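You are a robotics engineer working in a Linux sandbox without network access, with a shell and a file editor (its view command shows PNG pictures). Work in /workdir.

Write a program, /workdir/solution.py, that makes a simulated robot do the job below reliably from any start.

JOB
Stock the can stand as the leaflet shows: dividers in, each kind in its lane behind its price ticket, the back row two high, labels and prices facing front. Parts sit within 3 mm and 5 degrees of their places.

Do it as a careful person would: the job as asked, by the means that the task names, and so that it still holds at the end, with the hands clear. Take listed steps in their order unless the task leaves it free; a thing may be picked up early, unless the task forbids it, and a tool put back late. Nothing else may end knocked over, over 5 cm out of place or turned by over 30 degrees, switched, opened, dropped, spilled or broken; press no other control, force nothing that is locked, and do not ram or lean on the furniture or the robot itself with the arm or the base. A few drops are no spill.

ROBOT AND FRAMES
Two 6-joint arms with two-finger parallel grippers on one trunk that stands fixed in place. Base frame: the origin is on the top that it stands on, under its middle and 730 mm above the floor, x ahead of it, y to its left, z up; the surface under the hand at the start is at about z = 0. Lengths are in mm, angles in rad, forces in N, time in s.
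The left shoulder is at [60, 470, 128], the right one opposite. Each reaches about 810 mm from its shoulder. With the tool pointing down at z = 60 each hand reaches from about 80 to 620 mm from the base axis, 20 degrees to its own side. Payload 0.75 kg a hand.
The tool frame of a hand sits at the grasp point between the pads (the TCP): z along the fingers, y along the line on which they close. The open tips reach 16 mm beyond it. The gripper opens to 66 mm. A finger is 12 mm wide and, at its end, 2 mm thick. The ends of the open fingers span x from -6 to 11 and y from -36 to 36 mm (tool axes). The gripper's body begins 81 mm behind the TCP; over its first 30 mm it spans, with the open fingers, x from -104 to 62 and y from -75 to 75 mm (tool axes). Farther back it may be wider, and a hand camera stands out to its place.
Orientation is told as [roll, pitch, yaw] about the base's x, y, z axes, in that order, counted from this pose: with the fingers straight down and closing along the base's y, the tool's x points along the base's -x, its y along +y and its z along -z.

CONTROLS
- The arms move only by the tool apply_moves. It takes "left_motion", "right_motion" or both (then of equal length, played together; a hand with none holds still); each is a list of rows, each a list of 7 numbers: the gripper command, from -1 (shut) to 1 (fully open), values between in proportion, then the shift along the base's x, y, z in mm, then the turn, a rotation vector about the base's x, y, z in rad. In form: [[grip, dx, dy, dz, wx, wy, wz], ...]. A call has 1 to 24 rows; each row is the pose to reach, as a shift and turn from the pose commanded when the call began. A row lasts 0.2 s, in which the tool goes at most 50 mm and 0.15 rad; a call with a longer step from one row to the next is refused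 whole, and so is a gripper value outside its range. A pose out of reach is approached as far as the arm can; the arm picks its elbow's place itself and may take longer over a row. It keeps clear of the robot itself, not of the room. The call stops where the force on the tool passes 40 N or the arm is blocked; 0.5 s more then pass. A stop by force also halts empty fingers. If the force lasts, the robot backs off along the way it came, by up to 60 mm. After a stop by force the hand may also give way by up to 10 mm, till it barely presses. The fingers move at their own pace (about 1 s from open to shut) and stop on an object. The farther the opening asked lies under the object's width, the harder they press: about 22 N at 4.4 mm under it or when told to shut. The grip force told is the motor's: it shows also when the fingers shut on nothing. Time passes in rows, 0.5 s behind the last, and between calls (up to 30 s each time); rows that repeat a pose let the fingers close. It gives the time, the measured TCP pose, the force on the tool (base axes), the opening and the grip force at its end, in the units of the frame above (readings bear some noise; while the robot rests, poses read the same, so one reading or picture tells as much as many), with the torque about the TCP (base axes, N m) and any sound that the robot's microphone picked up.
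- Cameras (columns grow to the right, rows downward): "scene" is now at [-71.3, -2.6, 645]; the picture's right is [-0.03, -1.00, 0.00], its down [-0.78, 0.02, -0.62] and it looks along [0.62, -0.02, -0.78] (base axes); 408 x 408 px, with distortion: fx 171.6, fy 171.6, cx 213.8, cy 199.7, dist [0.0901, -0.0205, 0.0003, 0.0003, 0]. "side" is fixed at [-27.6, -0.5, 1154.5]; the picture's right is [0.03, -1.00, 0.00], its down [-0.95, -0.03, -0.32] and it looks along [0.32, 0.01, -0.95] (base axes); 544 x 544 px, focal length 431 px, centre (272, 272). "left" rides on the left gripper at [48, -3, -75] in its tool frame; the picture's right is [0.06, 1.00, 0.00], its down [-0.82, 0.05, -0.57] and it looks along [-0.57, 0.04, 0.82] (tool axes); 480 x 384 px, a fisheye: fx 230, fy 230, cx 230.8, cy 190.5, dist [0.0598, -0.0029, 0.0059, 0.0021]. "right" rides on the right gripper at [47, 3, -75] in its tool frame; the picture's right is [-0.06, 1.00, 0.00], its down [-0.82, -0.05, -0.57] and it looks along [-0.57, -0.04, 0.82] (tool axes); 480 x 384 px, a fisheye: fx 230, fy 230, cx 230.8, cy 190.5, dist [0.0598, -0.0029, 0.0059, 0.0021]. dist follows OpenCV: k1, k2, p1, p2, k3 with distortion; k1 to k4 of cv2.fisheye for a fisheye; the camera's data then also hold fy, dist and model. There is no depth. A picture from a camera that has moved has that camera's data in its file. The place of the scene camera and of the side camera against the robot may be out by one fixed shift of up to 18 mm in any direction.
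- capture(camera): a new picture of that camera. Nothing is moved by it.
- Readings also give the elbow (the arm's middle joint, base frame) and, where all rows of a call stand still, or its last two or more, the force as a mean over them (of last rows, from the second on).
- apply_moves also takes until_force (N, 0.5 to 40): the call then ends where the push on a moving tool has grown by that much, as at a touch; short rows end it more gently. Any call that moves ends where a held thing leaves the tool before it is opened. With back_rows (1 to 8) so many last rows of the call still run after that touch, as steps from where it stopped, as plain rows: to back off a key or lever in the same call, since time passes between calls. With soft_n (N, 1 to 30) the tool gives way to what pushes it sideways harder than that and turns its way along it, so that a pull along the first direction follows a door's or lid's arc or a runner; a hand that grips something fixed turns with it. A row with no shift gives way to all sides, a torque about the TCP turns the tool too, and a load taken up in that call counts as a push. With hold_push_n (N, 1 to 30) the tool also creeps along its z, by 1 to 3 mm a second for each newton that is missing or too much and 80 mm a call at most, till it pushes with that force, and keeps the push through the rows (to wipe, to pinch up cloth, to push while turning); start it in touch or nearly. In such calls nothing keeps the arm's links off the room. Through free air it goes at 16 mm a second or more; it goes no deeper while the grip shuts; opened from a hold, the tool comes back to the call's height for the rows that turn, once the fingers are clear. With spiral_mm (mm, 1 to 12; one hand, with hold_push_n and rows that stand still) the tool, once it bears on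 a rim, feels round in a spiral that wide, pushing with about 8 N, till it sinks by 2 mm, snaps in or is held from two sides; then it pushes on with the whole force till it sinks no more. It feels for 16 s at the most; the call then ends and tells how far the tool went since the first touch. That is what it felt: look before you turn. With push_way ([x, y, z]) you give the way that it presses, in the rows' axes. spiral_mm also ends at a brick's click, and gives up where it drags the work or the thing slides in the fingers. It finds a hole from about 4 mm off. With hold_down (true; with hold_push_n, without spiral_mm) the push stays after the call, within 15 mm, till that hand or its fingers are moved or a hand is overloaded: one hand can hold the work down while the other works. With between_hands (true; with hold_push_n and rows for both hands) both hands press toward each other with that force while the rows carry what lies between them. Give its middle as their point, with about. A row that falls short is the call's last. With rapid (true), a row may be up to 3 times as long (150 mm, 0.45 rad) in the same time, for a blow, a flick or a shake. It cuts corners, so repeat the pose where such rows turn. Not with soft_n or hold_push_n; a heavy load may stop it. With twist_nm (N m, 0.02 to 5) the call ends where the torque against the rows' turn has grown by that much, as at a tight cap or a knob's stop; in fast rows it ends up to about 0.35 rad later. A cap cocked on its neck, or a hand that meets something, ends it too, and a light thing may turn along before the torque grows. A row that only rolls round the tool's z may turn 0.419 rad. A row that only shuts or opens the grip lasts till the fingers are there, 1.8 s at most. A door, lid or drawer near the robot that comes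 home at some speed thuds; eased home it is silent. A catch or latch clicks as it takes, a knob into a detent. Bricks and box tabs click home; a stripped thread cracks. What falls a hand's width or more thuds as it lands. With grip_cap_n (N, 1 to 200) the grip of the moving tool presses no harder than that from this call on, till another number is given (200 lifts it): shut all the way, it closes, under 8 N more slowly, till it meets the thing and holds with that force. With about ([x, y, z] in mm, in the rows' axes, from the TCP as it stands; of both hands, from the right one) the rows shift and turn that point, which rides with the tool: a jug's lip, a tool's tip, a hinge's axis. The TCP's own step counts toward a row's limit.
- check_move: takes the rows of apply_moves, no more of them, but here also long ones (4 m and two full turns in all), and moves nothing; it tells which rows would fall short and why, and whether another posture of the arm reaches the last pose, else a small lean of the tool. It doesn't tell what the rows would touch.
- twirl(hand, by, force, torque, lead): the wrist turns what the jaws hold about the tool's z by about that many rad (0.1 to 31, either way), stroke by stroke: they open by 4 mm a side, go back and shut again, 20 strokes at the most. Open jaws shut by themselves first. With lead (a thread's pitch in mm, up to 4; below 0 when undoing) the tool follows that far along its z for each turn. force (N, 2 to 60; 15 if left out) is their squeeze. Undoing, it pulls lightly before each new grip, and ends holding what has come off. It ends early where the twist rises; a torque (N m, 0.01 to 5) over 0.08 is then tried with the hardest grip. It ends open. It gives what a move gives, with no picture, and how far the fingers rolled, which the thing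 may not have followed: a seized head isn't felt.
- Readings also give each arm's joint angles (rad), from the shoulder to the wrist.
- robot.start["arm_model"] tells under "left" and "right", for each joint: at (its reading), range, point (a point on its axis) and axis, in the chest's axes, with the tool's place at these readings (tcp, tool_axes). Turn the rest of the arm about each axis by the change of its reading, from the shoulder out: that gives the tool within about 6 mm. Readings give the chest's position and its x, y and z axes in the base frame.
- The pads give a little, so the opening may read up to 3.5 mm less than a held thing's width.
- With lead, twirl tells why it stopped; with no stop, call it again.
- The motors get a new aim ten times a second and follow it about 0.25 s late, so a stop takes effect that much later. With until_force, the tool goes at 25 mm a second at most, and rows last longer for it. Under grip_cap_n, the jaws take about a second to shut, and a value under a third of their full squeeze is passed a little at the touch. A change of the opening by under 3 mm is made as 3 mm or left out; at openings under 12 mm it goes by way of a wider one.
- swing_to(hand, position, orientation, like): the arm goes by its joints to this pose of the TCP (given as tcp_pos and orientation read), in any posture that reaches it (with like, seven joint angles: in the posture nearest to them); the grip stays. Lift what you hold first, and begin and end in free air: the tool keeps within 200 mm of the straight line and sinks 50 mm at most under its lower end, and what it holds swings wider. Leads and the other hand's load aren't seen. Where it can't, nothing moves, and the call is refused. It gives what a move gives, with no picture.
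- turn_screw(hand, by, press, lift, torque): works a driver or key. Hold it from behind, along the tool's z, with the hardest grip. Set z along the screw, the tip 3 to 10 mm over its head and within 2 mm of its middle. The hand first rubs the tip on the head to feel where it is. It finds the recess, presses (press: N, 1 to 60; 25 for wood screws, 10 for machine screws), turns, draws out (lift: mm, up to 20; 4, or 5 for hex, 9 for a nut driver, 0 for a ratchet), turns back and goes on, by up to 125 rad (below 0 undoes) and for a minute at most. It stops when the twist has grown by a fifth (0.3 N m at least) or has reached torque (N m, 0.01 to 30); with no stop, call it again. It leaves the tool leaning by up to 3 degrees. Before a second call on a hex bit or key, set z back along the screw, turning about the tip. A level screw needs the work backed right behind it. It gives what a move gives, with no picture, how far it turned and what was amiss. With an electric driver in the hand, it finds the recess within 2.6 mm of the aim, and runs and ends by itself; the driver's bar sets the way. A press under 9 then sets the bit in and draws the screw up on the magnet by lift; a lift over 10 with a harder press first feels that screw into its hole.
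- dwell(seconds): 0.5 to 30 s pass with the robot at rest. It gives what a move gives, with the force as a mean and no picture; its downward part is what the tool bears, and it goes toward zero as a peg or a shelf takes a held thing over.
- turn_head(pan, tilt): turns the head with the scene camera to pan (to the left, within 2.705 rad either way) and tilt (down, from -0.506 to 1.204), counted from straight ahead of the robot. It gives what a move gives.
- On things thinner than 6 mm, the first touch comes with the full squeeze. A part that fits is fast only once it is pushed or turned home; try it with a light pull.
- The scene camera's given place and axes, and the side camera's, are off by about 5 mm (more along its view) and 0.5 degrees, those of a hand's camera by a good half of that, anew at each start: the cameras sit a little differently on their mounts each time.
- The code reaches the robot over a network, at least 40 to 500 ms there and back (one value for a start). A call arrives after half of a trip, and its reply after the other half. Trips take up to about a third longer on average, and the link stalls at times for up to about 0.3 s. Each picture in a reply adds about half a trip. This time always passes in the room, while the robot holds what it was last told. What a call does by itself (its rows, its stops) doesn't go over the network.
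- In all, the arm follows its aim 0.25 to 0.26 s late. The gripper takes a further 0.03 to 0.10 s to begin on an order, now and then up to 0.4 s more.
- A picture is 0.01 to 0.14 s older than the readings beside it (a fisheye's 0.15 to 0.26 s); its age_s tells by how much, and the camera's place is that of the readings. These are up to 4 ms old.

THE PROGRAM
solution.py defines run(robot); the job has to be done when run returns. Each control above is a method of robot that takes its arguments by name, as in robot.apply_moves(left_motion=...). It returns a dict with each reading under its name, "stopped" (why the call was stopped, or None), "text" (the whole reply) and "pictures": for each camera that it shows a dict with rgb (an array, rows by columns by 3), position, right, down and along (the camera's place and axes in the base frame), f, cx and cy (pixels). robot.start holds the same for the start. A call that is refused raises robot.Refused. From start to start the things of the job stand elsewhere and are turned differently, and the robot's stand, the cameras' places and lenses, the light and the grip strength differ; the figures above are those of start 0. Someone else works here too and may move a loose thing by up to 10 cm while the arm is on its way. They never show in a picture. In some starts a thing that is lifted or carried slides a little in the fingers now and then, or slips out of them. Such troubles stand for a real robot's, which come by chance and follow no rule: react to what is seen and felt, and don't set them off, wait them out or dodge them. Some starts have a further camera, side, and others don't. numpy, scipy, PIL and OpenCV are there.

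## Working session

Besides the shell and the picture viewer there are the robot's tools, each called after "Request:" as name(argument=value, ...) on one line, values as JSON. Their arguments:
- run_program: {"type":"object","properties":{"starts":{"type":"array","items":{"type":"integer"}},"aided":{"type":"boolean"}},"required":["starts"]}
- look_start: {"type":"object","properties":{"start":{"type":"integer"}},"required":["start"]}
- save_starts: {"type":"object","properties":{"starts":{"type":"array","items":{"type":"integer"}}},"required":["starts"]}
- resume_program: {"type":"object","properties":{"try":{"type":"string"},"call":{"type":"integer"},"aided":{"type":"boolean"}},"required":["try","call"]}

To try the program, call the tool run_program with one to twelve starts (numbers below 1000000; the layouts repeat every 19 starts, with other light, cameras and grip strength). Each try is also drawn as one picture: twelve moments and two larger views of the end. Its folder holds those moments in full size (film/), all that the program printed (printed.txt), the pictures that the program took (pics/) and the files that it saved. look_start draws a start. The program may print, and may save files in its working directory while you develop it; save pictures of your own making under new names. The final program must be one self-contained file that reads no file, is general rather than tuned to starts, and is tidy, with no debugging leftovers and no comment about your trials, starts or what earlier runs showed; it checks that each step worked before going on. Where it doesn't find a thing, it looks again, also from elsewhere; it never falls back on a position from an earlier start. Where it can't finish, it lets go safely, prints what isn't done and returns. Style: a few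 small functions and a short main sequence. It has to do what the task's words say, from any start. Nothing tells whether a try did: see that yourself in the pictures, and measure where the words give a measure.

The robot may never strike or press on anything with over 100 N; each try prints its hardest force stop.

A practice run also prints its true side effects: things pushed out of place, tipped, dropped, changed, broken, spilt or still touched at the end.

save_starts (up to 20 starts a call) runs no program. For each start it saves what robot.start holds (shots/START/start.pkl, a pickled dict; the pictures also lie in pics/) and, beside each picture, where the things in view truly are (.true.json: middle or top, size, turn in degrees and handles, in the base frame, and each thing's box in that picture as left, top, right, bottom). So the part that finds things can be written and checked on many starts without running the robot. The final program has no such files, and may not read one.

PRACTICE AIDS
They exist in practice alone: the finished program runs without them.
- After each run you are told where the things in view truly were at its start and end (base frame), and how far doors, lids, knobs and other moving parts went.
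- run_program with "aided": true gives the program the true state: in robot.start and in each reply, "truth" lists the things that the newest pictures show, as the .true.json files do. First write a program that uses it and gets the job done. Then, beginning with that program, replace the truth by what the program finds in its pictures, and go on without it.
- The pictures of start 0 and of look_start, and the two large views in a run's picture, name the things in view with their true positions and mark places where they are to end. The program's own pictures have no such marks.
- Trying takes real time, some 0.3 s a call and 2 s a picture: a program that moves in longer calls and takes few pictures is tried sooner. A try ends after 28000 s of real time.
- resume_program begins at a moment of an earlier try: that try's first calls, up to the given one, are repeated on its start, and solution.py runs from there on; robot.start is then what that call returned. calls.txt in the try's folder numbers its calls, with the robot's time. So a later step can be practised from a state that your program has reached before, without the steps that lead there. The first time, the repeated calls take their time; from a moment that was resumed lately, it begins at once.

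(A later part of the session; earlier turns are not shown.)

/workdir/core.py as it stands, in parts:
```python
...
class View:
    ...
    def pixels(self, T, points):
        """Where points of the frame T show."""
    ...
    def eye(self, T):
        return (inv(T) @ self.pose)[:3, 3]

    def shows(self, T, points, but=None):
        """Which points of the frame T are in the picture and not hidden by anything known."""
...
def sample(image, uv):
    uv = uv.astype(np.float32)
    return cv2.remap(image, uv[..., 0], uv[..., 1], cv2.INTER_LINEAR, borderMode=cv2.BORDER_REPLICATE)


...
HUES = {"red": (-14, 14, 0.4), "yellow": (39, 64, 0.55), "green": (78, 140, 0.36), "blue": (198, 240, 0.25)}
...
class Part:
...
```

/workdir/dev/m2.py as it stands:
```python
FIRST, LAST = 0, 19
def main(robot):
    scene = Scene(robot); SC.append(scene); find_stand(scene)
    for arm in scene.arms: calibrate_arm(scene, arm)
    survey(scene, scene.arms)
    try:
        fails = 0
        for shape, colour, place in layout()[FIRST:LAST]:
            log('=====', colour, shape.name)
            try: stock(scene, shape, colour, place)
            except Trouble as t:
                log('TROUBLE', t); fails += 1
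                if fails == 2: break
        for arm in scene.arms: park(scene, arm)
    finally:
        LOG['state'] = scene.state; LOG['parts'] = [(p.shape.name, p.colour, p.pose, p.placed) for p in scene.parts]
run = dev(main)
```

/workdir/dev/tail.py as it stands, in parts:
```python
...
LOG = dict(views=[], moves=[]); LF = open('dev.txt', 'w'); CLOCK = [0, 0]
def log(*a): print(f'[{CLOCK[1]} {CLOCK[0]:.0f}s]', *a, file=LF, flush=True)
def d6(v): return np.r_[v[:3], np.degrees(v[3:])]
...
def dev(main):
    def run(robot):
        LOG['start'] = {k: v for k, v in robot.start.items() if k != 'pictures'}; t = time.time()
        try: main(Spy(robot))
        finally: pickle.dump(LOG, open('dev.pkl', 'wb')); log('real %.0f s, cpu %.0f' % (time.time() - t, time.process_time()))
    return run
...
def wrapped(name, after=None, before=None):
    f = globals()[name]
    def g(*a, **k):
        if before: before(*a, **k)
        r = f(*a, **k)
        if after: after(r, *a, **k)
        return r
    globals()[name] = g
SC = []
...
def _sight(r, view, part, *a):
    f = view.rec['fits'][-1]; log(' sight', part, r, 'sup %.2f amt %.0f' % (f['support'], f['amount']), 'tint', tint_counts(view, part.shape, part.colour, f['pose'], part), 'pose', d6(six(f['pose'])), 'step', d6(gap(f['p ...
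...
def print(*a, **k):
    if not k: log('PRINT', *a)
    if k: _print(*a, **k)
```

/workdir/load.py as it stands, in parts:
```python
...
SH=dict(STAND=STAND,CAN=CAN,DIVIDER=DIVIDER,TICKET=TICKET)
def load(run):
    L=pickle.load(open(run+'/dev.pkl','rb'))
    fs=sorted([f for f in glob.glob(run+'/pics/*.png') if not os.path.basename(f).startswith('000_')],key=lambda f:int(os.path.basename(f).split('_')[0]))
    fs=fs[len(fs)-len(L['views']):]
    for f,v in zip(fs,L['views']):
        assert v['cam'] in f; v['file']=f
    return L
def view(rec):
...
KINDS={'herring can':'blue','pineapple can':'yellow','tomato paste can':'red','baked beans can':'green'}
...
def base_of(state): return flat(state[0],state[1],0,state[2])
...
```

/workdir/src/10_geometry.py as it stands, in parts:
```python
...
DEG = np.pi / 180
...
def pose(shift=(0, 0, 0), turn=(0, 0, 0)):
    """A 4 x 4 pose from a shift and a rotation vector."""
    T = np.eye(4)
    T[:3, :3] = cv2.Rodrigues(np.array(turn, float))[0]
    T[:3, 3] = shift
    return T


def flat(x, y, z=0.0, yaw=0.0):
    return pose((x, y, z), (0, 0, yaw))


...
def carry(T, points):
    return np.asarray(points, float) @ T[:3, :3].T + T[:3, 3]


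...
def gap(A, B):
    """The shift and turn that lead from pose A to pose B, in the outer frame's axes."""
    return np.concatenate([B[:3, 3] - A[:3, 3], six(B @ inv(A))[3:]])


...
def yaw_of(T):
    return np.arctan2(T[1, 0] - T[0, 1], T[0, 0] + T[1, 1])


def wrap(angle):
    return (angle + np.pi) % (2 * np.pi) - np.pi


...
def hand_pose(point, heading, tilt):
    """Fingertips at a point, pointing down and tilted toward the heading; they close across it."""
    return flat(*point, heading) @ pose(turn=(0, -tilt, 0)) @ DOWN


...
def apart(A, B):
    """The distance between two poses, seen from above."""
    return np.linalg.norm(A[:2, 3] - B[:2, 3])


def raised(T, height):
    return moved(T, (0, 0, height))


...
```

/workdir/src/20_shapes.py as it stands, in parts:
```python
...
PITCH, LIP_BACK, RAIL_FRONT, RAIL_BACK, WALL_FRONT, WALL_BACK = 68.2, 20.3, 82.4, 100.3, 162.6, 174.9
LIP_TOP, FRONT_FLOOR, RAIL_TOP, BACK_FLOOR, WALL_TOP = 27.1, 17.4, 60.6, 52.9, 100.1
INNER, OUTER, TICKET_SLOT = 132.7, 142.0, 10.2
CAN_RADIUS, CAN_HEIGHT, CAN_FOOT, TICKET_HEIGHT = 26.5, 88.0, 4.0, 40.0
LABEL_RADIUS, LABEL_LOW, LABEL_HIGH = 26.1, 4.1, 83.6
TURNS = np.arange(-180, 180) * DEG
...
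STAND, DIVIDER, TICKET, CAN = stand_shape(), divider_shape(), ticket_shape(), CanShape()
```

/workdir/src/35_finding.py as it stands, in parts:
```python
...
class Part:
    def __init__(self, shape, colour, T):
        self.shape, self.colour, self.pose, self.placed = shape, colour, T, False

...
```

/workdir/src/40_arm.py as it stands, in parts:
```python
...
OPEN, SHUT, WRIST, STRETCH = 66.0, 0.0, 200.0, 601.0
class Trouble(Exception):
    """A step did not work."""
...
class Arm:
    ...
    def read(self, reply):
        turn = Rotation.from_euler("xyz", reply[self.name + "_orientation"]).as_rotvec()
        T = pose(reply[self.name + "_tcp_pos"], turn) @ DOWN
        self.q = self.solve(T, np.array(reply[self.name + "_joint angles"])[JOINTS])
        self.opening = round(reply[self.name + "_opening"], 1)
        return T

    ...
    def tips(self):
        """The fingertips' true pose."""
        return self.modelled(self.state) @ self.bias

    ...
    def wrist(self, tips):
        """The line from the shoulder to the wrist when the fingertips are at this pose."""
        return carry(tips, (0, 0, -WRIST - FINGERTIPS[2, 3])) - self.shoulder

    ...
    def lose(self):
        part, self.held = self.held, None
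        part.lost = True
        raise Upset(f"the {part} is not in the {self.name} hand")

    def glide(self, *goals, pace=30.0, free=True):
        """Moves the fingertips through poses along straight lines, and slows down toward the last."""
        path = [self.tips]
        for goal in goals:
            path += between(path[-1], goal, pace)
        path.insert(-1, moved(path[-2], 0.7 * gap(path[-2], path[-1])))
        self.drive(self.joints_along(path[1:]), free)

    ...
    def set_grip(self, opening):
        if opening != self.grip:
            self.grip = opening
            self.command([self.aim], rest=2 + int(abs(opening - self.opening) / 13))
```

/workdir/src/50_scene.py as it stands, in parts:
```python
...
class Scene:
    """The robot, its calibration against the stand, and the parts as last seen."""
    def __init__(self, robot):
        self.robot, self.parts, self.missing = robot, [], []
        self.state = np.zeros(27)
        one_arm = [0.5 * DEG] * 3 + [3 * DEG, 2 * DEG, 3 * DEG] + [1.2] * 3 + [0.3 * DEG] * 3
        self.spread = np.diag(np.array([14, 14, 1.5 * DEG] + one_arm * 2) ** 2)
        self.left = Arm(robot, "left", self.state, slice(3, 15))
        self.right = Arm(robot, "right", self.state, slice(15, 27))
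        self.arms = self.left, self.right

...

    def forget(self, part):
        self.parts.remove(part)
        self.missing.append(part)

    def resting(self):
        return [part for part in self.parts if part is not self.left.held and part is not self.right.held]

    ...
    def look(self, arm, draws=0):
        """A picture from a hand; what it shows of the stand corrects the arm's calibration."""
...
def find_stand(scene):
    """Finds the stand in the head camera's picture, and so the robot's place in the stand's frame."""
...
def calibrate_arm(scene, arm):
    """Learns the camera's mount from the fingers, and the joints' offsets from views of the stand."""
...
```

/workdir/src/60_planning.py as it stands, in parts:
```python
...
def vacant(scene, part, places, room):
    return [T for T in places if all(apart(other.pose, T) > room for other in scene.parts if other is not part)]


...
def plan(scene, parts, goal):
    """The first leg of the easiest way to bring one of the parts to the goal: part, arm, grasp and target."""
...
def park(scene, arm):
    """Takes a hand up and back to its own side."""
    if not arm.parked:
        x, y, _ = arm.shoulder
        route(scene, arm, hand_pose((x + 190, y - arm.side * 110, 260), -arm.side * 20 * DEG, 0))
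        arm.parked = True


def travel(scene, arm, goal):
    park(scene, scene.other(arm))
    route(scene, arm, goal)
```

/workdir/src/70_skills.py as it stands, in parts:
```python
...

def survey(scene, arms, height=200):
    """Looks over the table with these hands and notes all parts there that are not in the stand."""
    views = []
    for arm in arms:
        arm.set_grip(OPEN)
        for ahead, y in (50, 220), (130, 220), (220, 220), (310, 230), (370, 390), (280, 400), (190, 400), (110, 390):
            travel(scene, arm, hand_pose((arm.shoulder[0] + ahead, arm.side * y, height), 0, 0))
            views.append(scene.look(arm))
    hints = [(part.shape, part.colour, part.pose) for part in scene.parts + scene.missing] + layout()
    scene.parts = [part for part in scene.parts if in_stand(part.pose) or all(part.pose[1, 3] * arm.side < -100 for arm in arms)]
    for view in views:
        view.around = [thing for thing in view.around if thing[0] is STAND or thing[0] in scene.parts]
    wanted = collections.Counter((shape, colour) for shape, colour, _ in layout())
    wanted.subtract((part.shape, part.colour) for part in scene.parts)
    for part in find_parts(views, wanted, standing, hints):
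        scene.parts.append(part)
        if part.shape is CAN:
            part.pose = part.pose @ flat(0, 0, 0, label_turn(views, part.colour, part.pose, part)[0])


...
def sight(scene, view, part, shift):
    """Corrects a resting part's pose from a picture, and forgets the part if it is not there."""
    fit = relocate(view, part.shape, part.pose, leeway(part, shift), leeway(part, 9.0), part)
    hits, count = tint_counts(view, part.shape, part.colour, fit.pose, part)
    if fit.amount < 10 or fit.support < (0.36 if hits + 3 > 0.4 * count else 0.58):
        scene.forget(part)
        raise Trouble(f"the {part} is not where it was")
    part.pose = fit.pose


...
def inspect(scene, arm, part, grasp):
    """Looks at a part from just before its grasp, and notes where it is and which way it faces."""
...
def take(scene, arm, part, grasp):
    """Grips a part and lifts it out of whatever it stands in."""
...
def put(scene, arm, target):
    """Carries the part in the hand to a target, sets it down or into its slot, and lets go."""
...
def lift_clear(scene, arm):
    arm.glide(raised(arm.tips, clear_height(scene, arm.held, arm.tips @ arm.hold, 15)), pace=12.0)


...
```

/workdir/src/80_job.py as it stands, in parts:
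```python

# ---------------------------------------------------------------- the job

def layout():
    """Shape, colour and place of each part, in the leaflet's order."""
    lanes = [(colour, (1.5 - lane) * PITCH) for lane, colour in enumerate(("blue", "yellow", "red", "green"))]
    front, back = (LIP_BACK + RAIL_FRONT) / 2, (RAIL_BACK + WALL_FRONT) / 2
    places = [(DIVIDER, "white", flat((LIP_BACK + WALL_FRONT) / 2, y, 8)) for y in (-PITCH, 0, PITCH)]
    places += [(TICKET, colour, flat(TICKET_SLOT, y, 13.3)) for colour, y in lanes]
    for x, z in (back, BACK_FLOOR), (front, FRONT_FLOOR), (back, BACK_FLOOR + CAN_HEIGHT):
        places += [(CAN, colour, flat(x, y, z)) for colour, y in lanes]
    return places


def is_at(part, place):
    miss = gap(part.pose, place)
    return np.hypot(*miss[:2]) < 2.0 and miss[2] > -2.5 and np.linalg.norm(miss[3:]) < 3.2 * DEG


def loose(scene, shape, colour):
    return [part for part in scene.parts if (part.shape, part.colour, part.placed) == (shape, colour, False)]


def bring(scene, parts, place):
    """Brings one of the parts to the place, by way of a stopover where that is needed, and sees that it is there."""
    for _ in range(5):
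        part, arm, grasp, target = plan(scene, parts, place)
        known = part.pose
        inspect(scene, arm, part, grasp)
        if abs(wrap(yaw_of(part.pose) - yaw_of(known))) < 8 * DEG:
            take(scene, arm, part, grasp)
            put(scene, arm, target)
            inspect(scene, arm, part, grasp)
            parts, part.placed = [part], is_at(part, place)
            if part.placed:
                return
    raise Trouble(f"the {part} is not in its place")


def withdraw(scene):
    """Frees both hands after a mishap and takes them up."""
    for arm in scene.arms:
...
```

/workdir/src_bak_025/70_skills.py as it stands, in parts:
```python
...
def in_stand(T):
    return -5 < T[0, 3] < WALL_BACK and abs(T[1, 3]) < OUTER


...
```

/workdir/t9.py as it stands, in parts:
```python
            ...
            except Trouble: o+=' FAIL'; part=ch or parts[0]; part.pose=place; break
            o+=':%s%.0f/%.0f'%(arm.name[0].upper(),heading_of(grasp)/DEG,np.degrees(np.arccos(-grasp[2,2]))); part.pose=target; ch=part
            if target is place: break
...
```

```bash
cd /workdir && python3 - <<'E'
def sub(f,a,b):
    s=open(f).read(); assert a in s,(f,a); open(f,'w').write(s.replace(a,b,1))
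sub('src/35_finding.py','self.shape, self.colour, self.pose, self.placed = shape, colour, T, False','self.shape, self.colour, self.pose = shape, colour, T\n        self.placed = self.missing = False')
sub('src/40_arm.py','part.lost = True','part.missing = True')
sub('src/50_scene.py','self.robot, self.parts, self.missing = robot, [], []','self.robot, self.parts = robot, []')
sub('src/50_scene.py','''    def forget(self, part):
        self.parts.remove(part)
        self.missing.append(part)

''','')
sub('src/50_scene.py','if part is not self.left.held and part is not self.right.held]','if not part.missing and part not in (self.left.held, self.right.held)]')
sub('src/70_skills.py','scene.forget(part)','part.missing = True')
sub('src/70_skills.py','and forgets the part if it is not there','or finds that the part is missing')
sub('src/70_skills.py','''def survey(scene, arms, height=200):
    """Looks over the table with these hands and notes all parts there that are not in the stand."""
    views = []
    for arm in arms:''','''def survey(scene, height):
    """Looks over the table with both hands and notes all parts but those that are known to be in the stand."""
    views = []
    for arm in scene.arms:''')
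sub('src/70_skills.py','for part in scene.parts + scene.missing] + layout()','for part in scene.parts] + layout()')
sub('src/70_skills.py','[part for part in scene.parts if in_stand(part.pose) or all(part.pose[1, 3] * arm.side < -100 for arm in arms)]','[part for part in scene.resting() if in_stand(part.pose)]')
open('src/80_job.py','w').write('''

# ---------------------------------------------------------------- the job

def layout():
    """Shape, colour and place of each part, step by step as on the leaflet; inner lanes come before outer ones."""
    lanes = ("yellow", PITCH / 2), ("red", -PITCH / 2), ("green", -1.5 * PITCH), ("blue", 1.5 * PITCH)
    front, back = (LIP_BACK + RAIL_FRONT) / 2, (RAIL_BACK + WALL_FRONT) / 2
    places = [(DIVIDER, "white", flat((LIP_BACK + WALL_FRONT) / 2, y, 8)) for y in (-PITCH, 0, PITCH)]
    places += [(TICKET, colour, flat(TICKET_SLOT, y, 13.3)) for colour, y in sorted(lanes, key=lambda lane: -lane[1])]
    for x, z in (back, BACK_FLOOR), (front, FRONT_FLOOR), (back, BACK_FLOOR + CAN_HEIGHT - CAN_FOOT):
        places += [(CAN, colour, flat(x, y, z)) for colour, y in lanes]
    return places


def is_at(T, place, within):
    miss = gap(T, place)
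    return apart(T, place) < within and miss[2] > -within - 0.5 and np.linalg.norm(miss[3:]) < 1.6 * within * DEG


def occupants(scene, place):
    return [part for part in scene.resting() if np.linalg.norm((part.pose - place)[:3, 3]) < 20]


def open_places(scene):
    return [entry for entry in layout() if not any(part.placed for part in occupants(scene, entry[2]))]


def fill(scene, shape, colour, place):
    """Brings a part to its place, by way of a stopover where that is needed, and sees that it sits there."""
    parts = [part for part in occupants(scene, place) or scene.resting()
             if (part.shape, part.colour, part.placed) == (shape, colour, False)]
    if not parts:
        raise Trouble(f"no {colour} {shape.name} was found")
    for _ in range(6):
        part, arm, grasp, target = plan(scene, parts, place)
        known = part.pose
        inspect(scene, arm, part, grasp)
        if not is_at(part.pose, place, 2.0) and abs(wrap(yaw_of(part.pose) - yaw_of(known))) < 8 * DEG:
            take(scene, arm, part, grasp)
            put(scene, arm, target)
            inspect(scene, arm, part, grasp)
            parts = [part]
        part.placed = is_at(part.pose, place, 2.0)
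        if part.placed:
            return
    raise Trouble(f"the {part} is not in its place")


def review(scene):
    """Looks at the stand from its front; a part that is no longer in its place has to be put there again."""
    views = []
    for arm, y in itertools.product(scene.arms, (130, 40)):
        arm.set_grip(OPEN)
        travel(scene, arm, hand_pose((-60, arm.side * y, 200), -arm.side * 25 * DEG, 25 * DEG))
        views.append(scene.look(arm))
    scene.reviewed = views


def withdraw(scene):
    """Frees both hands after a mishap, standing what they still hold on the table, and takes them up."""
    for arm in scene.arms:
        if arm.held:
            lift_clear(scene, arm)
            spots = [flat(-100, arm.side * y, 0, yaw_of(arm.tips @ arm.hold)) for y in (80, 0, 160, -80)]
            put(scene, arm, (vacant(scene, arm.held, spots, 85) or spots)[0])
        elif not arm.parked:
            arm.set_grip(max(arm.grip, min(OPEN, arm.opening + 10)))
            arm.glide(raised(arm.tips, np.clip(170 - arm.tips[2, 3], 10, 70)), pace=12.0)


def stock(scene):
    """Fills the places in their order; after each mishap it looks over the table anew, from another height."""
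    mishaps, height = collections.Counter(), 200
    while places := open_places(scene):
        try:
            if height:
                withdraw(scene)
                survey(scene, height)
                height = None
                continue
            fill(scene, *places[0])
            if len(places) in (5, 1):
                review(scene)
        except Trouble as trouble:
            print(trouble)
            mishaps[len(places)] += 1
            if mishaps[len(places)] > 5:
                return
            height = (200, 170, 220, 150)[mishaps[len(places)] % 4]


def finish(scene):
    """Takes both hands clear of the work and tells what is not done."""
    try:
        if open_places(scene):
            withdraw(scene)
        for arm in scene.arms:
            park(scene, arm)
    except Trouble as trouble:
        print(trouble)
    for shape, colour, place in open_places(scene):
        print(f"Not done: the {colour} {shape.name} at {place[:3, 3].round()} mm in the stand")


def run(robot):
    scene = Scene(robot)
    try:
        find_stand(scene)
        for arm in scene.arms:
            calibrate_arm(scene, arm)
        stock(scene)
    except (Trouble, robot.Refused) as trouble:
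        print(trouble)
    finish(scene)
''')
open('dev/m2.py','w').write('''_run = run
_Scene_init = Scene.__init__
def _init(self, robot): _Scene_init(self, robot); SC.append(self)
Scene.__init__ = _init
wrapped('fill', before=lambda sc, shape, colour, place: log('=====', colour, shape.name, place[:3, 3]))
wrapped('nest', after=lambda r, sc, arm, t: log('NEST', arm.held, r, d6(gap(t, arm.tips @ arm.hold))))
wrapped('review', before=lambda *a: log('REVIEW')); wrapped('withdraw', before=lambda *a: log('WITHDRAW'))
wrapped('glimpse', after=lambda r, view, part, s: _sight('glimpse', view, part))
def main(robot):
    try: _run(robot)
    finally: LOG['state'] = SC[0].state; LOG['parts'] = [(p.shape.name, p.colour, p.pose, p.placed) for p in SC[0].parts]
run = dev(main)
''')
s=open('t9.py').read()
s=s.replace("np.degrees(np.arccos(-grasp[2,2])));","np.degrees(np.arccos(-grasp[2,2])))+'/%.0f'%np.linalg.norm(arm.wrist(target@grasp));")
open('t9.py','w').write(s)
E
./build.sh dev/m2.py && (python3 t9.py 0 1 3 4 5 6 7 8 9 > v/p1.txt & python3 t9.py 10 11 12 13 14 15 16 17 18 > v/p2.txt; wait; cat v/p1.txt v/p2.txt | awk '{printf "%s %s", $1,$2; for(i=10;i<=NF;i++) printf " %s",$i; print ""}' | sed 's/c:/:/g')
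```

```text
0 5s y:R45/35/510 r:L-75/35/549 g:R45/10/506 b:L-45/20/496 y:R15/28/513 r:L-75/28/519 g:R60/20/406 b:L-60/20/436 y:R45/35/542 r:L-60/0/465:R60/28/523 g:R30/28/482 b:L-30/28/509
1 5s y:R60/35/518 r:L-75/35/543 g:R45/10/514 b:L-45/10/528 y:R15/35/507 r:L-60/20/538 g:R60/20/414 b:L-60/20/430 y:R45/35/551 r:L-30/0/457:R60/28/531 g:R30/28/490 b:L-30/28/504
3 8s y:R15/28/527 r:L-90/35/536 g:R60/0/501 b:L-45/10/504 y:R15/10/530 r:L-60/20/528 g:R60/20/369 b:L60/20/520 y:R60/28/534 r:L-45/0/455:R60/28/487 g:R60/28/445 b:L-30/0/455:L-45/28/478
4 12s y:R15/28/513 r:L-60/10/493:R45/10/517 g:R60/0/513 b:L-45/28/523 y:R15/10/511 r:L-60/10/493:R60/20/416 g:R60/20/373 b:L-30/20/504 y:R45/28/531 r:L30/10/502:R60/28/494 g:R30/28/454 b:L15/20/463:L-45/35/531
5 7s y:R30/20/516 r:L-60/10/482:R60/10/503 g:R60/0/495 b:L-45/28/504 y:R15/10/501 r:L-75/35/541 g:R60/20/357 b:L-30/20/488 y:R30/28/524 r:L15/10/485:R60/28/479 g:R30/28/439 b:L-30/28/546
6 12s y:R15/28/516 r:L-60/10/492:R45/10/520 g:R60/0/516 b:L-30/28/529 y:R15/10/514 r:L-60/10/492:R60/20/420 g:R60/20/376 b:L-60/20/495 y:R30/35/514 r:L0/10/500:R60/28/497 g:R30/28/457 b:L-30/10/492:L-45/35/531
7 12s y:R15/28/517 r:L-60/10/485:R45/10/519 g:R60/0/514 b:L-45/28/515 y:R15/10/515 r:L-60/10/485:R60/20/419 g:R60/20/375 b:L-60/20/488 y:R45/28/534 r:L0/10/494:R60/28/496 g:R30/28/455 b:L-45/10/485:L-45/35/524
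8 7s y:R60/35/518 r:L-45/0/471:R60/28/496 g:R45/10/515 b:L-45/20/507 y:R15/28/518 r:L-75/35/503 g:R60/20/414 b:L-60/20/446 y:R45/35/550 r:L-30/0/471:R45/28/529 g:R30/28/490 b:L-15/35/507
9 7s y:R60/28/519 r:L-75/35/552 g:R45/10/491 b:L-60/20/500 y:R15/28/498 r:L-75/35/500 g:R60/20/391 b:L-60/20/440 y:R45/35/528 r:L-45/0/473:R60/28/509 g:R45/28/466 b:L-30/0/473:L-45/28/506
10 11s y:R15/20/504 r:L-75/20/500:R60/0/525 g:R60/0/490 b:L-45/35/535 y:R0/0/504 r:L-60/20/501:R60/20/386 g:R60/20/349 b:L-30/28/520 y:R15/28/515 r:L15/20/508:R60/28/472 g:R30/28/433 b:L60/35/482:R75/35/533
11 5s y:R45/28/529 r:L-75/35/545 g:R45/10/499 b:L-45/10/529 y:R15/28/509 r:L-60/20/542 g:R60/20/399 b:L-60/20/432 y:R45/35/537 r:L-30/0/463:R60/28/517 g:R30/28/476 b:L-30/20/533
12 5s y:R45/28/531 r:L-75/35/548 g:R45/10/502 b:L-45/10/532 y:R15/28/510 r:L-75/28/518 g:R60/20/402 b:L-60/20/435 y:R45/35/539 r:L-30/0/465:R60/28/519 g:R30/28/478 b:L-30/20/536
13 8s y:R60/28/504 r:L-90/35/551 g:R60/0/509 b:L-45/10/518 y:R15/20/509 r:L-60/20/539 g:R60/20/375 b:L-30/10/467 y:R30/35/526 r:L0/0/464:R60/28/494 g:R30/28/454 b:L-45/0/464:L-45/28/491
14 10s y:R45/28/526 r:L-60/0/488:R60/20/510 g:R45/10/501 b:L-45/20/518 y:R15/28/499 r:L-75/35/518 g:R60/20/399 b:L-30/10/499 y:R45/35/534 r:L0/0/488:R60/28/518 g:R30/28/477 b:L-15/0/488:L-45/28/525
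15 10s y:R60/28/518 r:L-60/0/485:R60/20/500 g:R45/10/491 b:L-45/20/512 y:R15/20/513 r:L-75/28/538 g:R60/20/390 b:L-30/20/461 y:R45/35/526 r:L45/20/481:R60/28/508 g:R30/28/468 b:L90/28/455:L-30/28/524
16 12s y:R15/28/502 r:L-60/10/493:R60/10/506 g:R60/0/500 b:L-45/28/518 y:R15/10/501 r:L-60/10/493:R60/20/405 g:R60/20/361 b:L-30/20/501 y:R30/28/525 r:L15/10/496:R60/28/483 g:R30/28/443 b:L60/10/518:L-45/35/526
17 5s y:R45/35/513 r:L-75/35/557 g:R45/10/510 b:L-45/20/504 y:R15/28/514 r:L-75/35/502 g:R60/20/410 b:L-30/20/450 y:R45/35/545 r:L-30/0/471:R60/28/527 g:R30/28/486 b:L-15/35/505
18 9s y:R60/28/523 r:L-75/35/551 g:R45/10/494 b:L-45/20/497 y:R15/28/502 r:L-60/0/470:R60/20/444 g:R60/20/394 b:L-30/20/446 y:R45/35/531 r:L-30/0/470:R60/28/512 g:R45/28/468 b:L-30/0/470:L-45/28/505
```

```bash
cd /workdir && cat > gath.py <<'E'
# gathers can fits with true yaw -> unwrapped colour strips (cans.pkl)
from load import *
import sys
Z=np.arange(6,83,1.0); out=[]
outward=-np.stack([np.cos(TURNS),np.sin(TURNS),0*TURNS],1)
for run in sorted(sum([glob.glob(f'runs/{r}_*') for r in sys.argv[2:]],[])):
    try: L=load(run)
    except Exception as e: print(run,'skip'); continue
    n=0
    for r in L['views']:
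        if 'mount' not in r or not r['truth']: continue
        fs=[f for f in r['fits'] if f['shape']=='CAN']
        if not fs or len(fs)>2: continue
        f=fs[0]
        if f['support']<0.55 or f['amount']<60: continue
        base=base_of(r['state']); c=carry(f['pose'],(0,0,44))
        ts=[t for t in r['truth'] if t['name'] in KINDS and np.linalg.norm(carry(base,t['centre'])-c)<22 and t['tilt']<3]
        if len(ts)!=1: continue
        t=ts[0]; yaw=np.radians(t['yaw']+90)+r['state'][2]
        held=bool(r.get('held'))
        if held and n and out[-1]['held'] and np.linalg.norm(out[-1]['T'][:3,3]-f['pose'][:3,3])<40: continue
        T=f['pose']@flat(0,0,0,yaw-yaw_of(f['pose']))
        out.append(dict(run=run,call=r['call'],colour=KINDS[t['name']],T=T,held=held,rec=r)); n+=1
    print(run,n,end='; ')
for o in out:
    v=view(o['rec']); T=o['T']
    if o['held']: v.in_hand=v.in_hand[:1]
    else: v.around=[a for a in v.around if not(a[1] is CAN and np.linalg.norm(a[2][:3,3]-T[:3,3])<20)]
    pts=outward*LABEL_RADIUS+Z[:,None,None]*(0,0,1); s=v.eye(T)-pts; d=np.linalg.norm(s,axis=2)
    facing=(s*outward).sum(2)/d; seen=v.shows(T,pts.reshape(-1,3)).reshape(len(Z),-1)
    o['rgb']=sample(v.rgb,v.pixels(T,pts)); o['w']=(seen*np.maximum(facing-0.2,0)*(150/d)**2).astype(np.float32)
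    o['rec']={k:x for k,x in o['rec'].items() if k not in('truth','fits')}
pickle.dump(out,open(sys.argv[1],'wb'))
E
python3 gath.py cans.pkl 018 019 023 && cat > t47.py <<'E'
from load import *
D=pickle.load(open('cans.pkl','rb')); ims=[]
for c in HUES:
    d=[o for o in D if o['colour']==c]; print(c,len(d),sum(o['held'] for o in d))
    w=np.array([o['w'] for o in d])**2; x=np.array([o['rgb'] for o in d],float)
    m=(x*w[...,None]).sum(0)/(w.sum(0)[...,None]+1e-6); ims.append(m[::-1,:,::-1])
cv2.imwrite('v/a.png',cv2.resize(np.vstack(ims).astype(np.uint8),None,fx=3,fy=3,interpolation=cv2.INTER_CUBIC))
E
python3 t47.py
```

```text
runs/018_start0 101; runs/018_start1 66; runs/018_start10 68; runs/018_start11 75; runs/018_start14 39; runs/018_start3 57; runs/018_start4 81; runs/018_start5 51; runs/018_start6 54; runs/018_start7 66; runs/018_start8 69; runs/018_start9 56; runs/019_start1 11; runs/019_start11 13; runs/019_start4 19; runs/019_start8 18; runs/023_start1 15; runs/023_start11 20; runs/023_start4 20; runs/023_start8 22; red 224 99
yellow 227 106
green 161 79
blue 309 154
```

View /workdir/v/a.png

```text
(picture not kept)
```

```bash
cd /workdir && cat > gath2.py <<'E'
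# tone strips of cans: close views (cans.pkl) and survey views -> strips.pkl
from load import *
Z=np.arange(6,83,1.0); outward=-np.stack([np.cos(TURNS),np.sin(TURNS),0*TURNS],1)
def strip(v,T,but=None):
    pts=outward*LABEL_RADIUS+Z[:,None,None]*(0,0,1); s=v.eye(T)-pts; d=np.linalg.norm(s,axis=2)
    facing=(s*outward).sum(2)/d; seen=v.shows(T,pts.reshape(-1,3),but).reshape(len(Z),-1)
    return dict(tones=sample(v.tones,v.pixels(T,pts)).astype(np.float16),seen=seen,facing=facing[40].astype(np.float32),dist=d[40].astype(np.float32))
out=[]
for o in pickle.load(open('cans.pkl','rb')):
    v=view(o['rec']); T=o['T']
    if o['held']: v.in_hand=v.in_hand[:1]
    else: v.around=[a for a in v.around if not(a[1] is CAN and np.linalg.norm(a[2][:3,3]-T[:3,3])<20)]
    out.append(dict(strip(v,T),run=o['run'],call=o['call'],colour=o['colour'],kind='held' if o['held'] else 'close'))
for run in sorted(glob.glob('runs/018_*')+glob.glob('runs/016_*')):
    L=load(run); R=[r for r in L['views'] if 'mount' in r]
    k=next(i for i,r in enumerate(R) if len(r['around'])>5); F=[Part(SH[s],c,P) for s,P,g,c in R[k]['around'] if s in SH and s!='STAND']
    tr={}
    for r in R[:k]:
        for t in r['truth'] or []:
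            if t['name'] in KINDS: tr[tuple(t['centre'])]=t
    base=base_of(R[k]['state']); V=[view(r) for r in R[k-16:k]]
    for v in V: v.around+=[(p,p.shape,p.pose,1.0) for p in F]
    for i,p in enumerate(F):
        ts=[t for t in tr.values() if p.shape is CAN and np.linalg.norm(carry(base,t['centre'])-carry(p.pose,(0,0,44)))<22]
        if len(ts)!=1: continue
        T=flat(*p.pose[:3,3],np.radians(ts[0]['yaw']+90)+R[k]['state'][2])
        for v in V:
            s=strip(v,T,p)
            if (s['seen']*(s['facing']>.2)).sum()>800: out.append(dict(s,run=run,call=i,colour=p.colour,kind='survey'))
pickle.dump(out,open('strips.pkl','wb')); print(collections.Counter((o['kind'],o['colour']) for o in out))
E
python3 gath2.py && cat > t48.py <<'E'
from load import *
D=pickle.load(open('strips.pkl','rb')); ims=[]
for c in HUES:
    d=[o for o in D if o['colour']==c]
    w=np.array([o['seen']*np.maximum(o['facing']-.2,0)*(150/o['dist'])**2 for o in d])**2; x=np.array([o['tones'] for o in d],np.float32)
    ch=np.hypot(x[...,1],x[...,2]); row=[]
    for y,g in ((x[...,0]-x[:,54:59,:,0].mean(1,keepdims=True),150),(1-ch/(ch[:,54:59].mean(1,keepdims=True)+.05),160)):
        ww=w*w[:,56:57].astype(bool); m=(y*ww).sum(0)/(ww.sum(0)+1e-9); row.append(np.clip(100+g*m[::-1],0,255))
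    ims.append(np.hstack(row))
cv2.imwrite('v/a.png',cv2.resize(np.vstack(ims).astype(np.uint8),None,fx=2,fy=2,interpolation=cv2.INTER_CUBIC))
E
python3 t48.py
```

```text
Counter({('survey', 'blue'): 303, ('survey', 'yellow'): 207, ('survey', 'red'): 192, ('close', 'blue'): 155, ('survey', 'green'): 155, ('held', 'blue'): 154, ('close', 'red'): 125, ('close', 'yellow'): 121, ('held', 'yellow'): 106, ('held', 'red'): 99, ('close', 'green'): 82, ('held', 'green'): 79})
```

View /workdir/v/a.png

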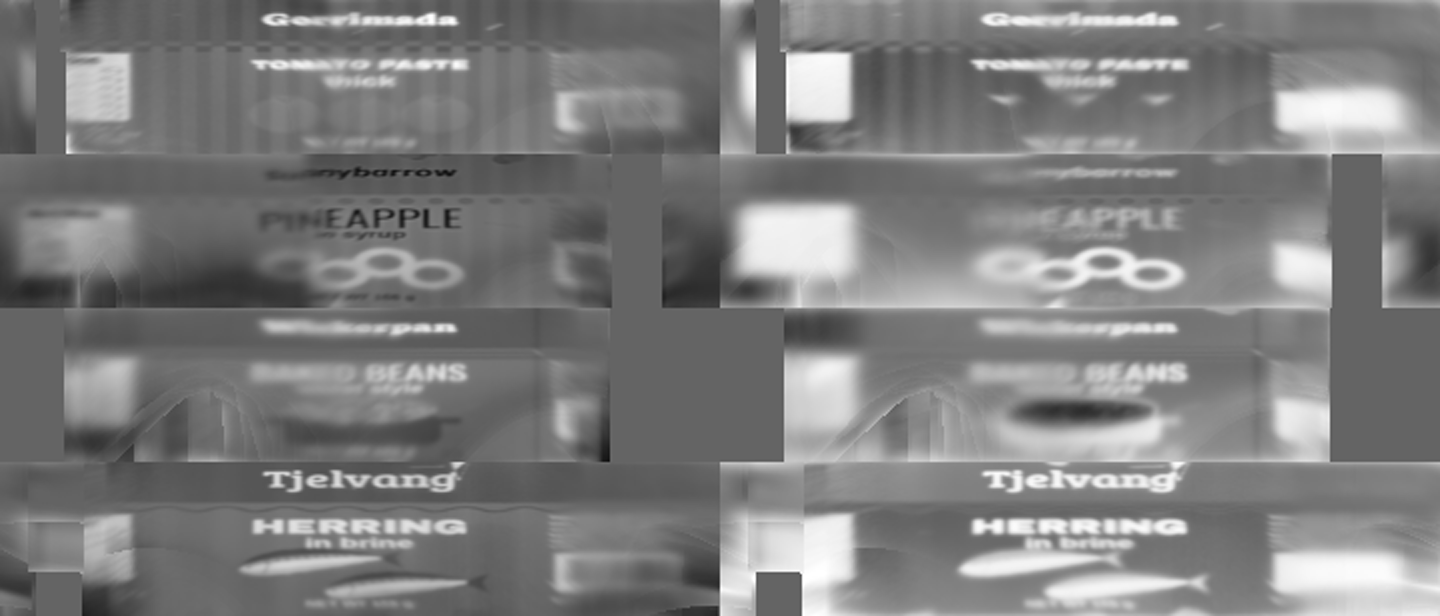

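```bash
cd /workdir && cat > t49.py <<'E'
from load import *
D=pickle.load(open('strips.pkl','rb'))
def bands(o,B,blank,chan):
    x=o['tones'].astype(np.float32); w=np.maximum(o['facing']-.2,0)*(150/o['dist'])**2
    ref=x[blank[0]-6:blank[1]-5].mean(0); cr=np.hypot(ref[:,1],ref[:,2])
    pale=1-np.hypot(x[...,1],x[...,2])/(cr+.05); br=x[...,0]-ref[:,0]
    dist=np.linalg.norm(x-ref,axis=2)
    y={'bright':br,'pale':pale,'both':pale+np.abs(br),'dist':dist,'rel':dist/(cr+.1)}[chan]
    l=np.array([y[a-6:b-5].mean(0) for a,b in B]); s=np.array([o['seen'][a-6]&o['seen'][b-6] for a,b in B])
    return l,s*w*(o['seen'][blank[0]-6]&o['seen'][blank[1]-6])
def build(S):
    l=np.array([s[0] for s in S]); w=np.array([s[1] for s in S])**2
    m=(l*w).sum(0)/(w.sum(0)+1e-6)
    for _ in range(3):
        ww=w/(1+((l-m)/0.1)**2); m=(l*ww).sum(0)/(ww.sum(0)+1e-7)
    blank=np.median(m[:,np.r_[75:115,245:272]],1,keepdims=True); m=np.where(w.sum(0)>2e-3,m-blank,0)
    m=(m+np.roll(m,1,1)*.7+np.roll(m,-1,1)*.7)[:,::3]/2.4
    lo,hi=m.min(),m.max(); u=(hi-lo)/9; z=round(-lo/u)
    return [''.join(str(int(np.clip(round(x/u)+z,0,9))) for x in row) for row in m]
def match(S,rows,noise):
    ink=np.array([np.interp(TURNS,TURNS[::3],list(map(int,row)),period=2*np.pi) for row in rows])
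    turned=np.array([np.roll(ink,shift,1) for shift in range(-180,180)]); both=seen=known=1e-9
    for level,weight in S:
        share=weight/(weight.sum(1,keepdims=True)+1e-9); level=level-(level*share).sum(1,keepdims=True)
        model=turned-(turned*share).sum(2,keepdims=True)
        both,seen=both+(weight*level*model).sum((1,2)),seen+(weight*(level**2+noise)).sum(); known=known+(weight*(model**2+0.05)).sum((1,2))
    m=both/np.sqrt(seen*known); k=m.argmax(); far=np.abs((np.arange(360)-k+180)%360-180)>15
    return k-180,m.max(),m[far].max()
if __name__=='__main__':
  B3=((68,77),(46,55),(22,34)); B4=((68,77),(46,55),(26,34),(16,24))
  for B,blank,chan in (B3,(60,64),'bright'),(B4,(60,64),'pale'),(B4,(60,64),'both'),(B4,(60,64),'dist'),(B4,(62,66),'dist'),(B3,(60,64),'dist'):
    print(len(B),blank,chan)
    for c in HUES:
        d=[o for o in D if o['colour']==c]; S=[bands(o,B,blank,chan) for o in d]; rows=build(S); o=c.ljust(7)
        E=np.array([match([s],rows,.0004) for s,x in zip(S,d) if x['kind']=='close'])
        o+=' close n%d bad %d p50 %.0f p95 %.0f max %d match p5 %.2f p50 %.2f rival p95 %.2f'%(len(E),(abs(E[:,0])>6).sum(),*np.percentile(abs(E[:,0]),(50,95,100)),*np.percentile(E[:,1],(5,50)),np.percentile(E[:,2],95))
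        G=collections.defaultdict(list)
        for s,x in zip(S,d):
            if x['kind']=='survey': G[x['run'],x['call']].append(s)
        E=np.array([match(g,rows,.0004) for g in G.values()]); o+=' | survey n%d bad %d p90 %.0f match p5 %.2f'%(len(E),(abs(E[:,0])>8).sum(),np.percentile(abs(E[:,0]),90),np.percentile(E[:,1],5))
        print('  ',o)
E
python3 t49.py
```

```text
3 (60, 64) bright
   red     close n125 bad 10 p50 0 p95 159 max 180 match p5 0.87 p50 0.95 rival p95 0.96 | survey n36 bad 0 p90 2 match p5 0.72
   yellow  close n121 bad 9 p50 1 p95 117 max 170 match p5 0.50 p50 0.79 rival p95 0.69 | survey n36 bad 3 p90 4 match p5 0.36
   green   close n82 bad 4 p50 0 p95 2 max 180 match p5 0.80 p50 0.93 rival p95 0.68 | survey n32 bad 0 p90 1 match p5 0.58
   blue    close n155 bad 4 p50 0 p95 1 max 180 match p5 0.68 p50 0.90 rival p95 0.70 | survey n53 bad 0 p90 2 match p5 0.75
4 (60, 64) pale
   red     close n125 bad 10 p50 1 p95 179 max 180 match p5 0.78 p50 0.93 rival p95 0.96 | survey n36 bad 0 p90 2 match p5 0.78
   yellow  close n121 bad 3 p50 1 p95 2 max 88 match p5 0.69 p50 0.85 rival p95 0.71 | survey n36 bad 3 p90 6 match p5 0.52
   green   close n82 bad 5 p50 1 p95 156 max 180 match p5 0.58 p50 0.89 rival p95 0.72 | survey n32 bad 3 p90 6 match p5 0.45
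   blue    close n155 bad 4 p50 0 p95 1 max 180 match p5 0.58 p50 0.89 rival p95 0.71 | survey n53 bad 0 p90 2 match p5 0.74
4 (60, 64) both
   red     close n125 bad 10 p50 1 p95 180 max 180 match p5 0.79 p50 0.95 rival p95 0.96 | survey n36 bad 0 p90 2 match p5 0.78
   yellow  close n121 bad 8 p50 1 p95 29 max 146 match p5 0.54 p50 0.80 rival p95 0.66 | survey n36 bad 9 p90 122 match p5 0.49
   green   close n82 bad 4 p50 0 p95 2 max 180 match p5 0.78 p50 0.93 rival p95 0.71 | survey n32 bad 0 p90 1 match p5 0.54
   blue    close n155 bad 7 p50 0 p95 2 max 180 match p5 0.48 p50 0.87 rival p95 0.71 | survey n53 bad 0 p90 2 match p5 0.58
4 (60, 64) dist
   red     close n125 bad 9 p50 0 p95 178 max 180 match p5 0.83 p50 0.95 rival p95 0.95 | survey n36 bad 0 p90 2 match p5 0.75
   yellow  close n121 bad 2 p50 1 p95 2 max 116 match p5 0.60 p50 0.82 rival p95 0.73 | survey n36 bad 10 p90 118 match p5 0.41
   green   close n82 bad 4 p50 0 p95 3 max 180 match p5 0.83 p50 0.96 rival p95 0.70 | survey n32 bad 0 p90 2 match p5 0.65
   blue    close n155 bad 13 p50 0 p95 136 max 180 match p5 0.50 p50 0.84 rival p95 0.71 | survey n53 bad 0 p90 2 match p5 0.55
4 (62, 66) dist
   red     close n125 bad 9 p50 1 p95 161 max 180 match p5 0.85 p50 0.95 rival p95 0.94 | survey n36 bad 0 p90 2 match p5 0.75
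   yellow  close n121 bad 4 p50 1 p95 3 max 162 match p5 0.62 p50 0.82 rival p95 0.75 | survey n36 bad 11 p90 116 match p5 0.43
   green   close n82 bad 4 p50 0 p95 3 max 180 match p5 0.85 p50 0.96 rival p95 0.67 | survey n32 bad 0 p90 2 match p5 0.63
   blue    close n155 bad 17 p50 0 p95 128 max 180 match p5 0.49 p50 0.86 rival p95 0.67 | survey n53 bad 0 p90 2 match p5 0.60
3 (60, 64) dist
   red     close n125 bad 10 p50 0 p95 162 max 180 match p5 0.85 p50 0.96 rival p95 0.95 | survey n36 bad 0 p90 2 match p5 0.80
   yellow  close n121 bad 1 p50 1 p95 2 max 116 match p5 0.64 p50 0.85 rival p95 0.76 | survey n36 bad 10 p90 118 match p5 0.42
   green   close n82 bad 4 p50 0 p95 3 max 180 match p5 0.85 p50 0.96 rival p95 0.68 | survey n32 bad 0 p90 1 match p5 0.66
   blue    close n155 bad 6 p50 0 p95 2 max 180 match p5 0.61 p50 0.90 rival p95 0.69 | survey n53 bad 0 p90 2 match p5 0.80
```

```bash
cd /workdir && cat > t50.py <<'E'
from t49 import *
B3=((68,77),(46,55),(22,34))
insp=set()
for run in {o['run'] for o in D}:
    for l in open(run+'/dev.txt'):
        if ' label ' in l: insp.add((run,int(l[1:].split()[0])))
def two(o,B,blank,chans):
    r=[bands(o,B,blank,c) for c in chans]; return np.vstack([x[0] for x in r]),np.vstack([x[1] for x in r])
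for B,blank,chans in (B3,(60,64),['bright']),(B3,(60,64),['pale']),(B3,(60,64),['bright','pale']),(B3,(62,66),['bright','pale']):
    print(blank,chans); LAB={}
    for c in HUES:
        d=[o for o in D if o['colour']==c]; S=[two(o,B,blank,chans) for o in d]; LAB[c]=rows=build(S); o=c.ljust(7)
        I=[(s,x) for s,x in zip(S,d) if x['kind']=='close' and (x['run'],x['call']) in insp]
        E=np.array([match([s],rows,.0004) for s,x in I])
        o+=' insp n%d bad %d p50 %.0f p95 %.0f max %d match min %.2f p50 %.2f rival max %.2f'%(len(E),(abs(E[:,0])>6).sum(),*np.percentile(abs(E[:,0]),(50,95,100)),*np.percentile(E[:,1],(0,50)),np.percentile(E[:,2],100))
        G=collections.defaultdict(list)
        for s,x in zip(S,d):
            if x['kind']=='survey': G[x['run'],x['call']].append(s)
        E2=np.array([match(g,rows,.0004) for g in G.values()]); o+=' | survey n%d bad %d p90 %.0f match p5 %.2f'%(len(E2),(abs(E2[:,0])>8).sum(),np.percentile(abs(E2[:,0]),90),np.percentile(E2[:,1],5))
        print('  ',o,[(x['run'][5:],x['call'],e[0],round(e[1],2),s[1].sum(1)[:3].round()) for (s,x),e in zip(I,E) if abs(e[0])>4][:3] if len(chans)>1 else '')
    pickle.dump(LAB,open('lab_%s_%d.pkl'%('_'.join(chans),blank[0]),'wb'))
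E
python3 t50.py
```

```text
(60, 64) ['bright']
   red     insp n79 bad 3 p50 0 p95 1 max 75 match min 0.49 p50 0.95 rival max 0.79 | survey n36 bad 0 p90 2 match p5 0.72 
   yellow  insp n79 bad 5 p50 1 p95 32 max 167 match min 0.38 p50 0.79 rival max 0.69 | survey n36 bad 3 p90 4 match p5 0.36 
   green   insp n53 bad 0 p50 0 p95 1 max 2 match min 0.80 p50 0.94 rival max 0.68 | survey n32 bad 0 p90 1 match p5 0.58 
   blue    insp n90 bad 2 p50 0 p95 1 max 24 match min 0.58 p50 0.91 rival max 0.95 | survey n53 bad 0 p90 2 match p5 0.75 
(60, 64) ['pale']
   red     insp n79 bad 3 p50 1 p95 2 max 175 match min 0.49 p50 0.95 rival max 0.82 | survey n36 bad 0 p90 2 match p5 0.81 
   yellow  insp n79 bad 4 p50 1 p95 10 max 167 match min 0.65 p50 0.83 rival max 0.76 | survey n36 bad 5 p90 121 match p5 0.48 
   green   insp n53 bad 0 p50 1 p95 2 max 3 match min 0.50 p50 0.93 rival max 0.71 | survey n32 bad 2 p90 3 match p5 0.50 
   blue    insp n90 bad 3 p50 0 p95 2 max 159 match min 0.62 p50 0.94 rival max 0.94 | survey n53 bad 0 p90 2 match p5 0.77 
(60, 64) ['bright', 'pale']
   red     insp n79 bad 3 p50 1 p95 2 max 87 match min 0.50 p50 0.94 rival max 0.64 | survey n36 bad 0 p90 2 match p5 0.80 [('018_start14', 768, np.float64(-87.0), np.float64(0.5), array([6., 4., 1.], dtype=float32)), ('018_start4', 696, np.float64(18.0), np.float64(0.5), array([4., 2., 1.], dtype=float32)), ('018_start7', 552, np.float64(81.0), np.float64(0.52), array([6., 4., 4.], dtype=float32))]
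   yellow  insp n79 bad 2 p50 0 p95 2 max 118 match min 0.47 p50 0.77 rival max 0.65 | survey n36 bad 2 p90 2 match p5 0.41 [('018_start0', 424, np.float64(-71.0), np.float64(0.49), array([16.,  7.,  2.], dtype=float32)), ('018_start1', 494, np.float64(118.0), np.float64(0.58), array([27., 27., 27.], dtype=float32))]
   green   insp n53 bad 0 p50 0 p95 1 max 3 match min 0.58 p50 0.93 rival max 0.69 | survey n32 bad 0 p90 2 match p5 0.53 []
   blue    insp n90 bad 1 p50 0 p95 1 max 16 match min 0.61 p50 0.92 rival max 0.93 | survey n53 bad 0 p90 2 match p5 0.77 [('018_start10', 318, np.float64(-16.0), np.float64(0.94), array([9., 0., 0.], dtype=float32))]
(62, 66) ['bright', 'pale']
   red     insp n79 bad 3 p50 0 p95 2 max 87 match min 0.50 p50 0.94 rival max 0.66 | survey n36 bad 0 p90 2 match p5 0.78 [('018_start14', 768, np.float64(-87.0), np.float64(0.5), array([7., 4., 1.], dtype=float32)), ('018_start4', 696, np.float64(-87.0), np.float64(0.52), array([5., 2., 1.], dtype=float32)), ('018_start7', 552, np.float64(85.0), np.float64(0.56), array([7., 4., 4.], dtype=float32))]
   yellow  insp n79 bad 3 p50 1 p95 2 max 169 match min 0.43 p50 0.75 rival max 0.68 | survey n36 bad 4 p90 64 match p5 0.43 [('018_start0', 424, np.float64(122.0), np.float64(0.46), array([22.,  7.,  2.], dtype=float32)), ('018_start1', 494, np.float64(116.0), np.float64(0.57), array([27., 27., 27.], dtype=float32)), ('018_start10', 544, np.float64(169.0), np.float64(0.64), array([25., 25., 25.], dtype=float32))]
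   green   insp n53 bad 0 p50 0 p95 1 max 3 match min 0.57 p50 0.93 rival max 0.68 | survey n32 bad 0 p90 2 match p5 0.51 []
   blue    insp n90 bad 0 p50 0 p95 1 max 2 match min 0.54 p50 0.92 rival max 0.94 | survey n53 bad 0 p90 2 match p5 0.77 []
```

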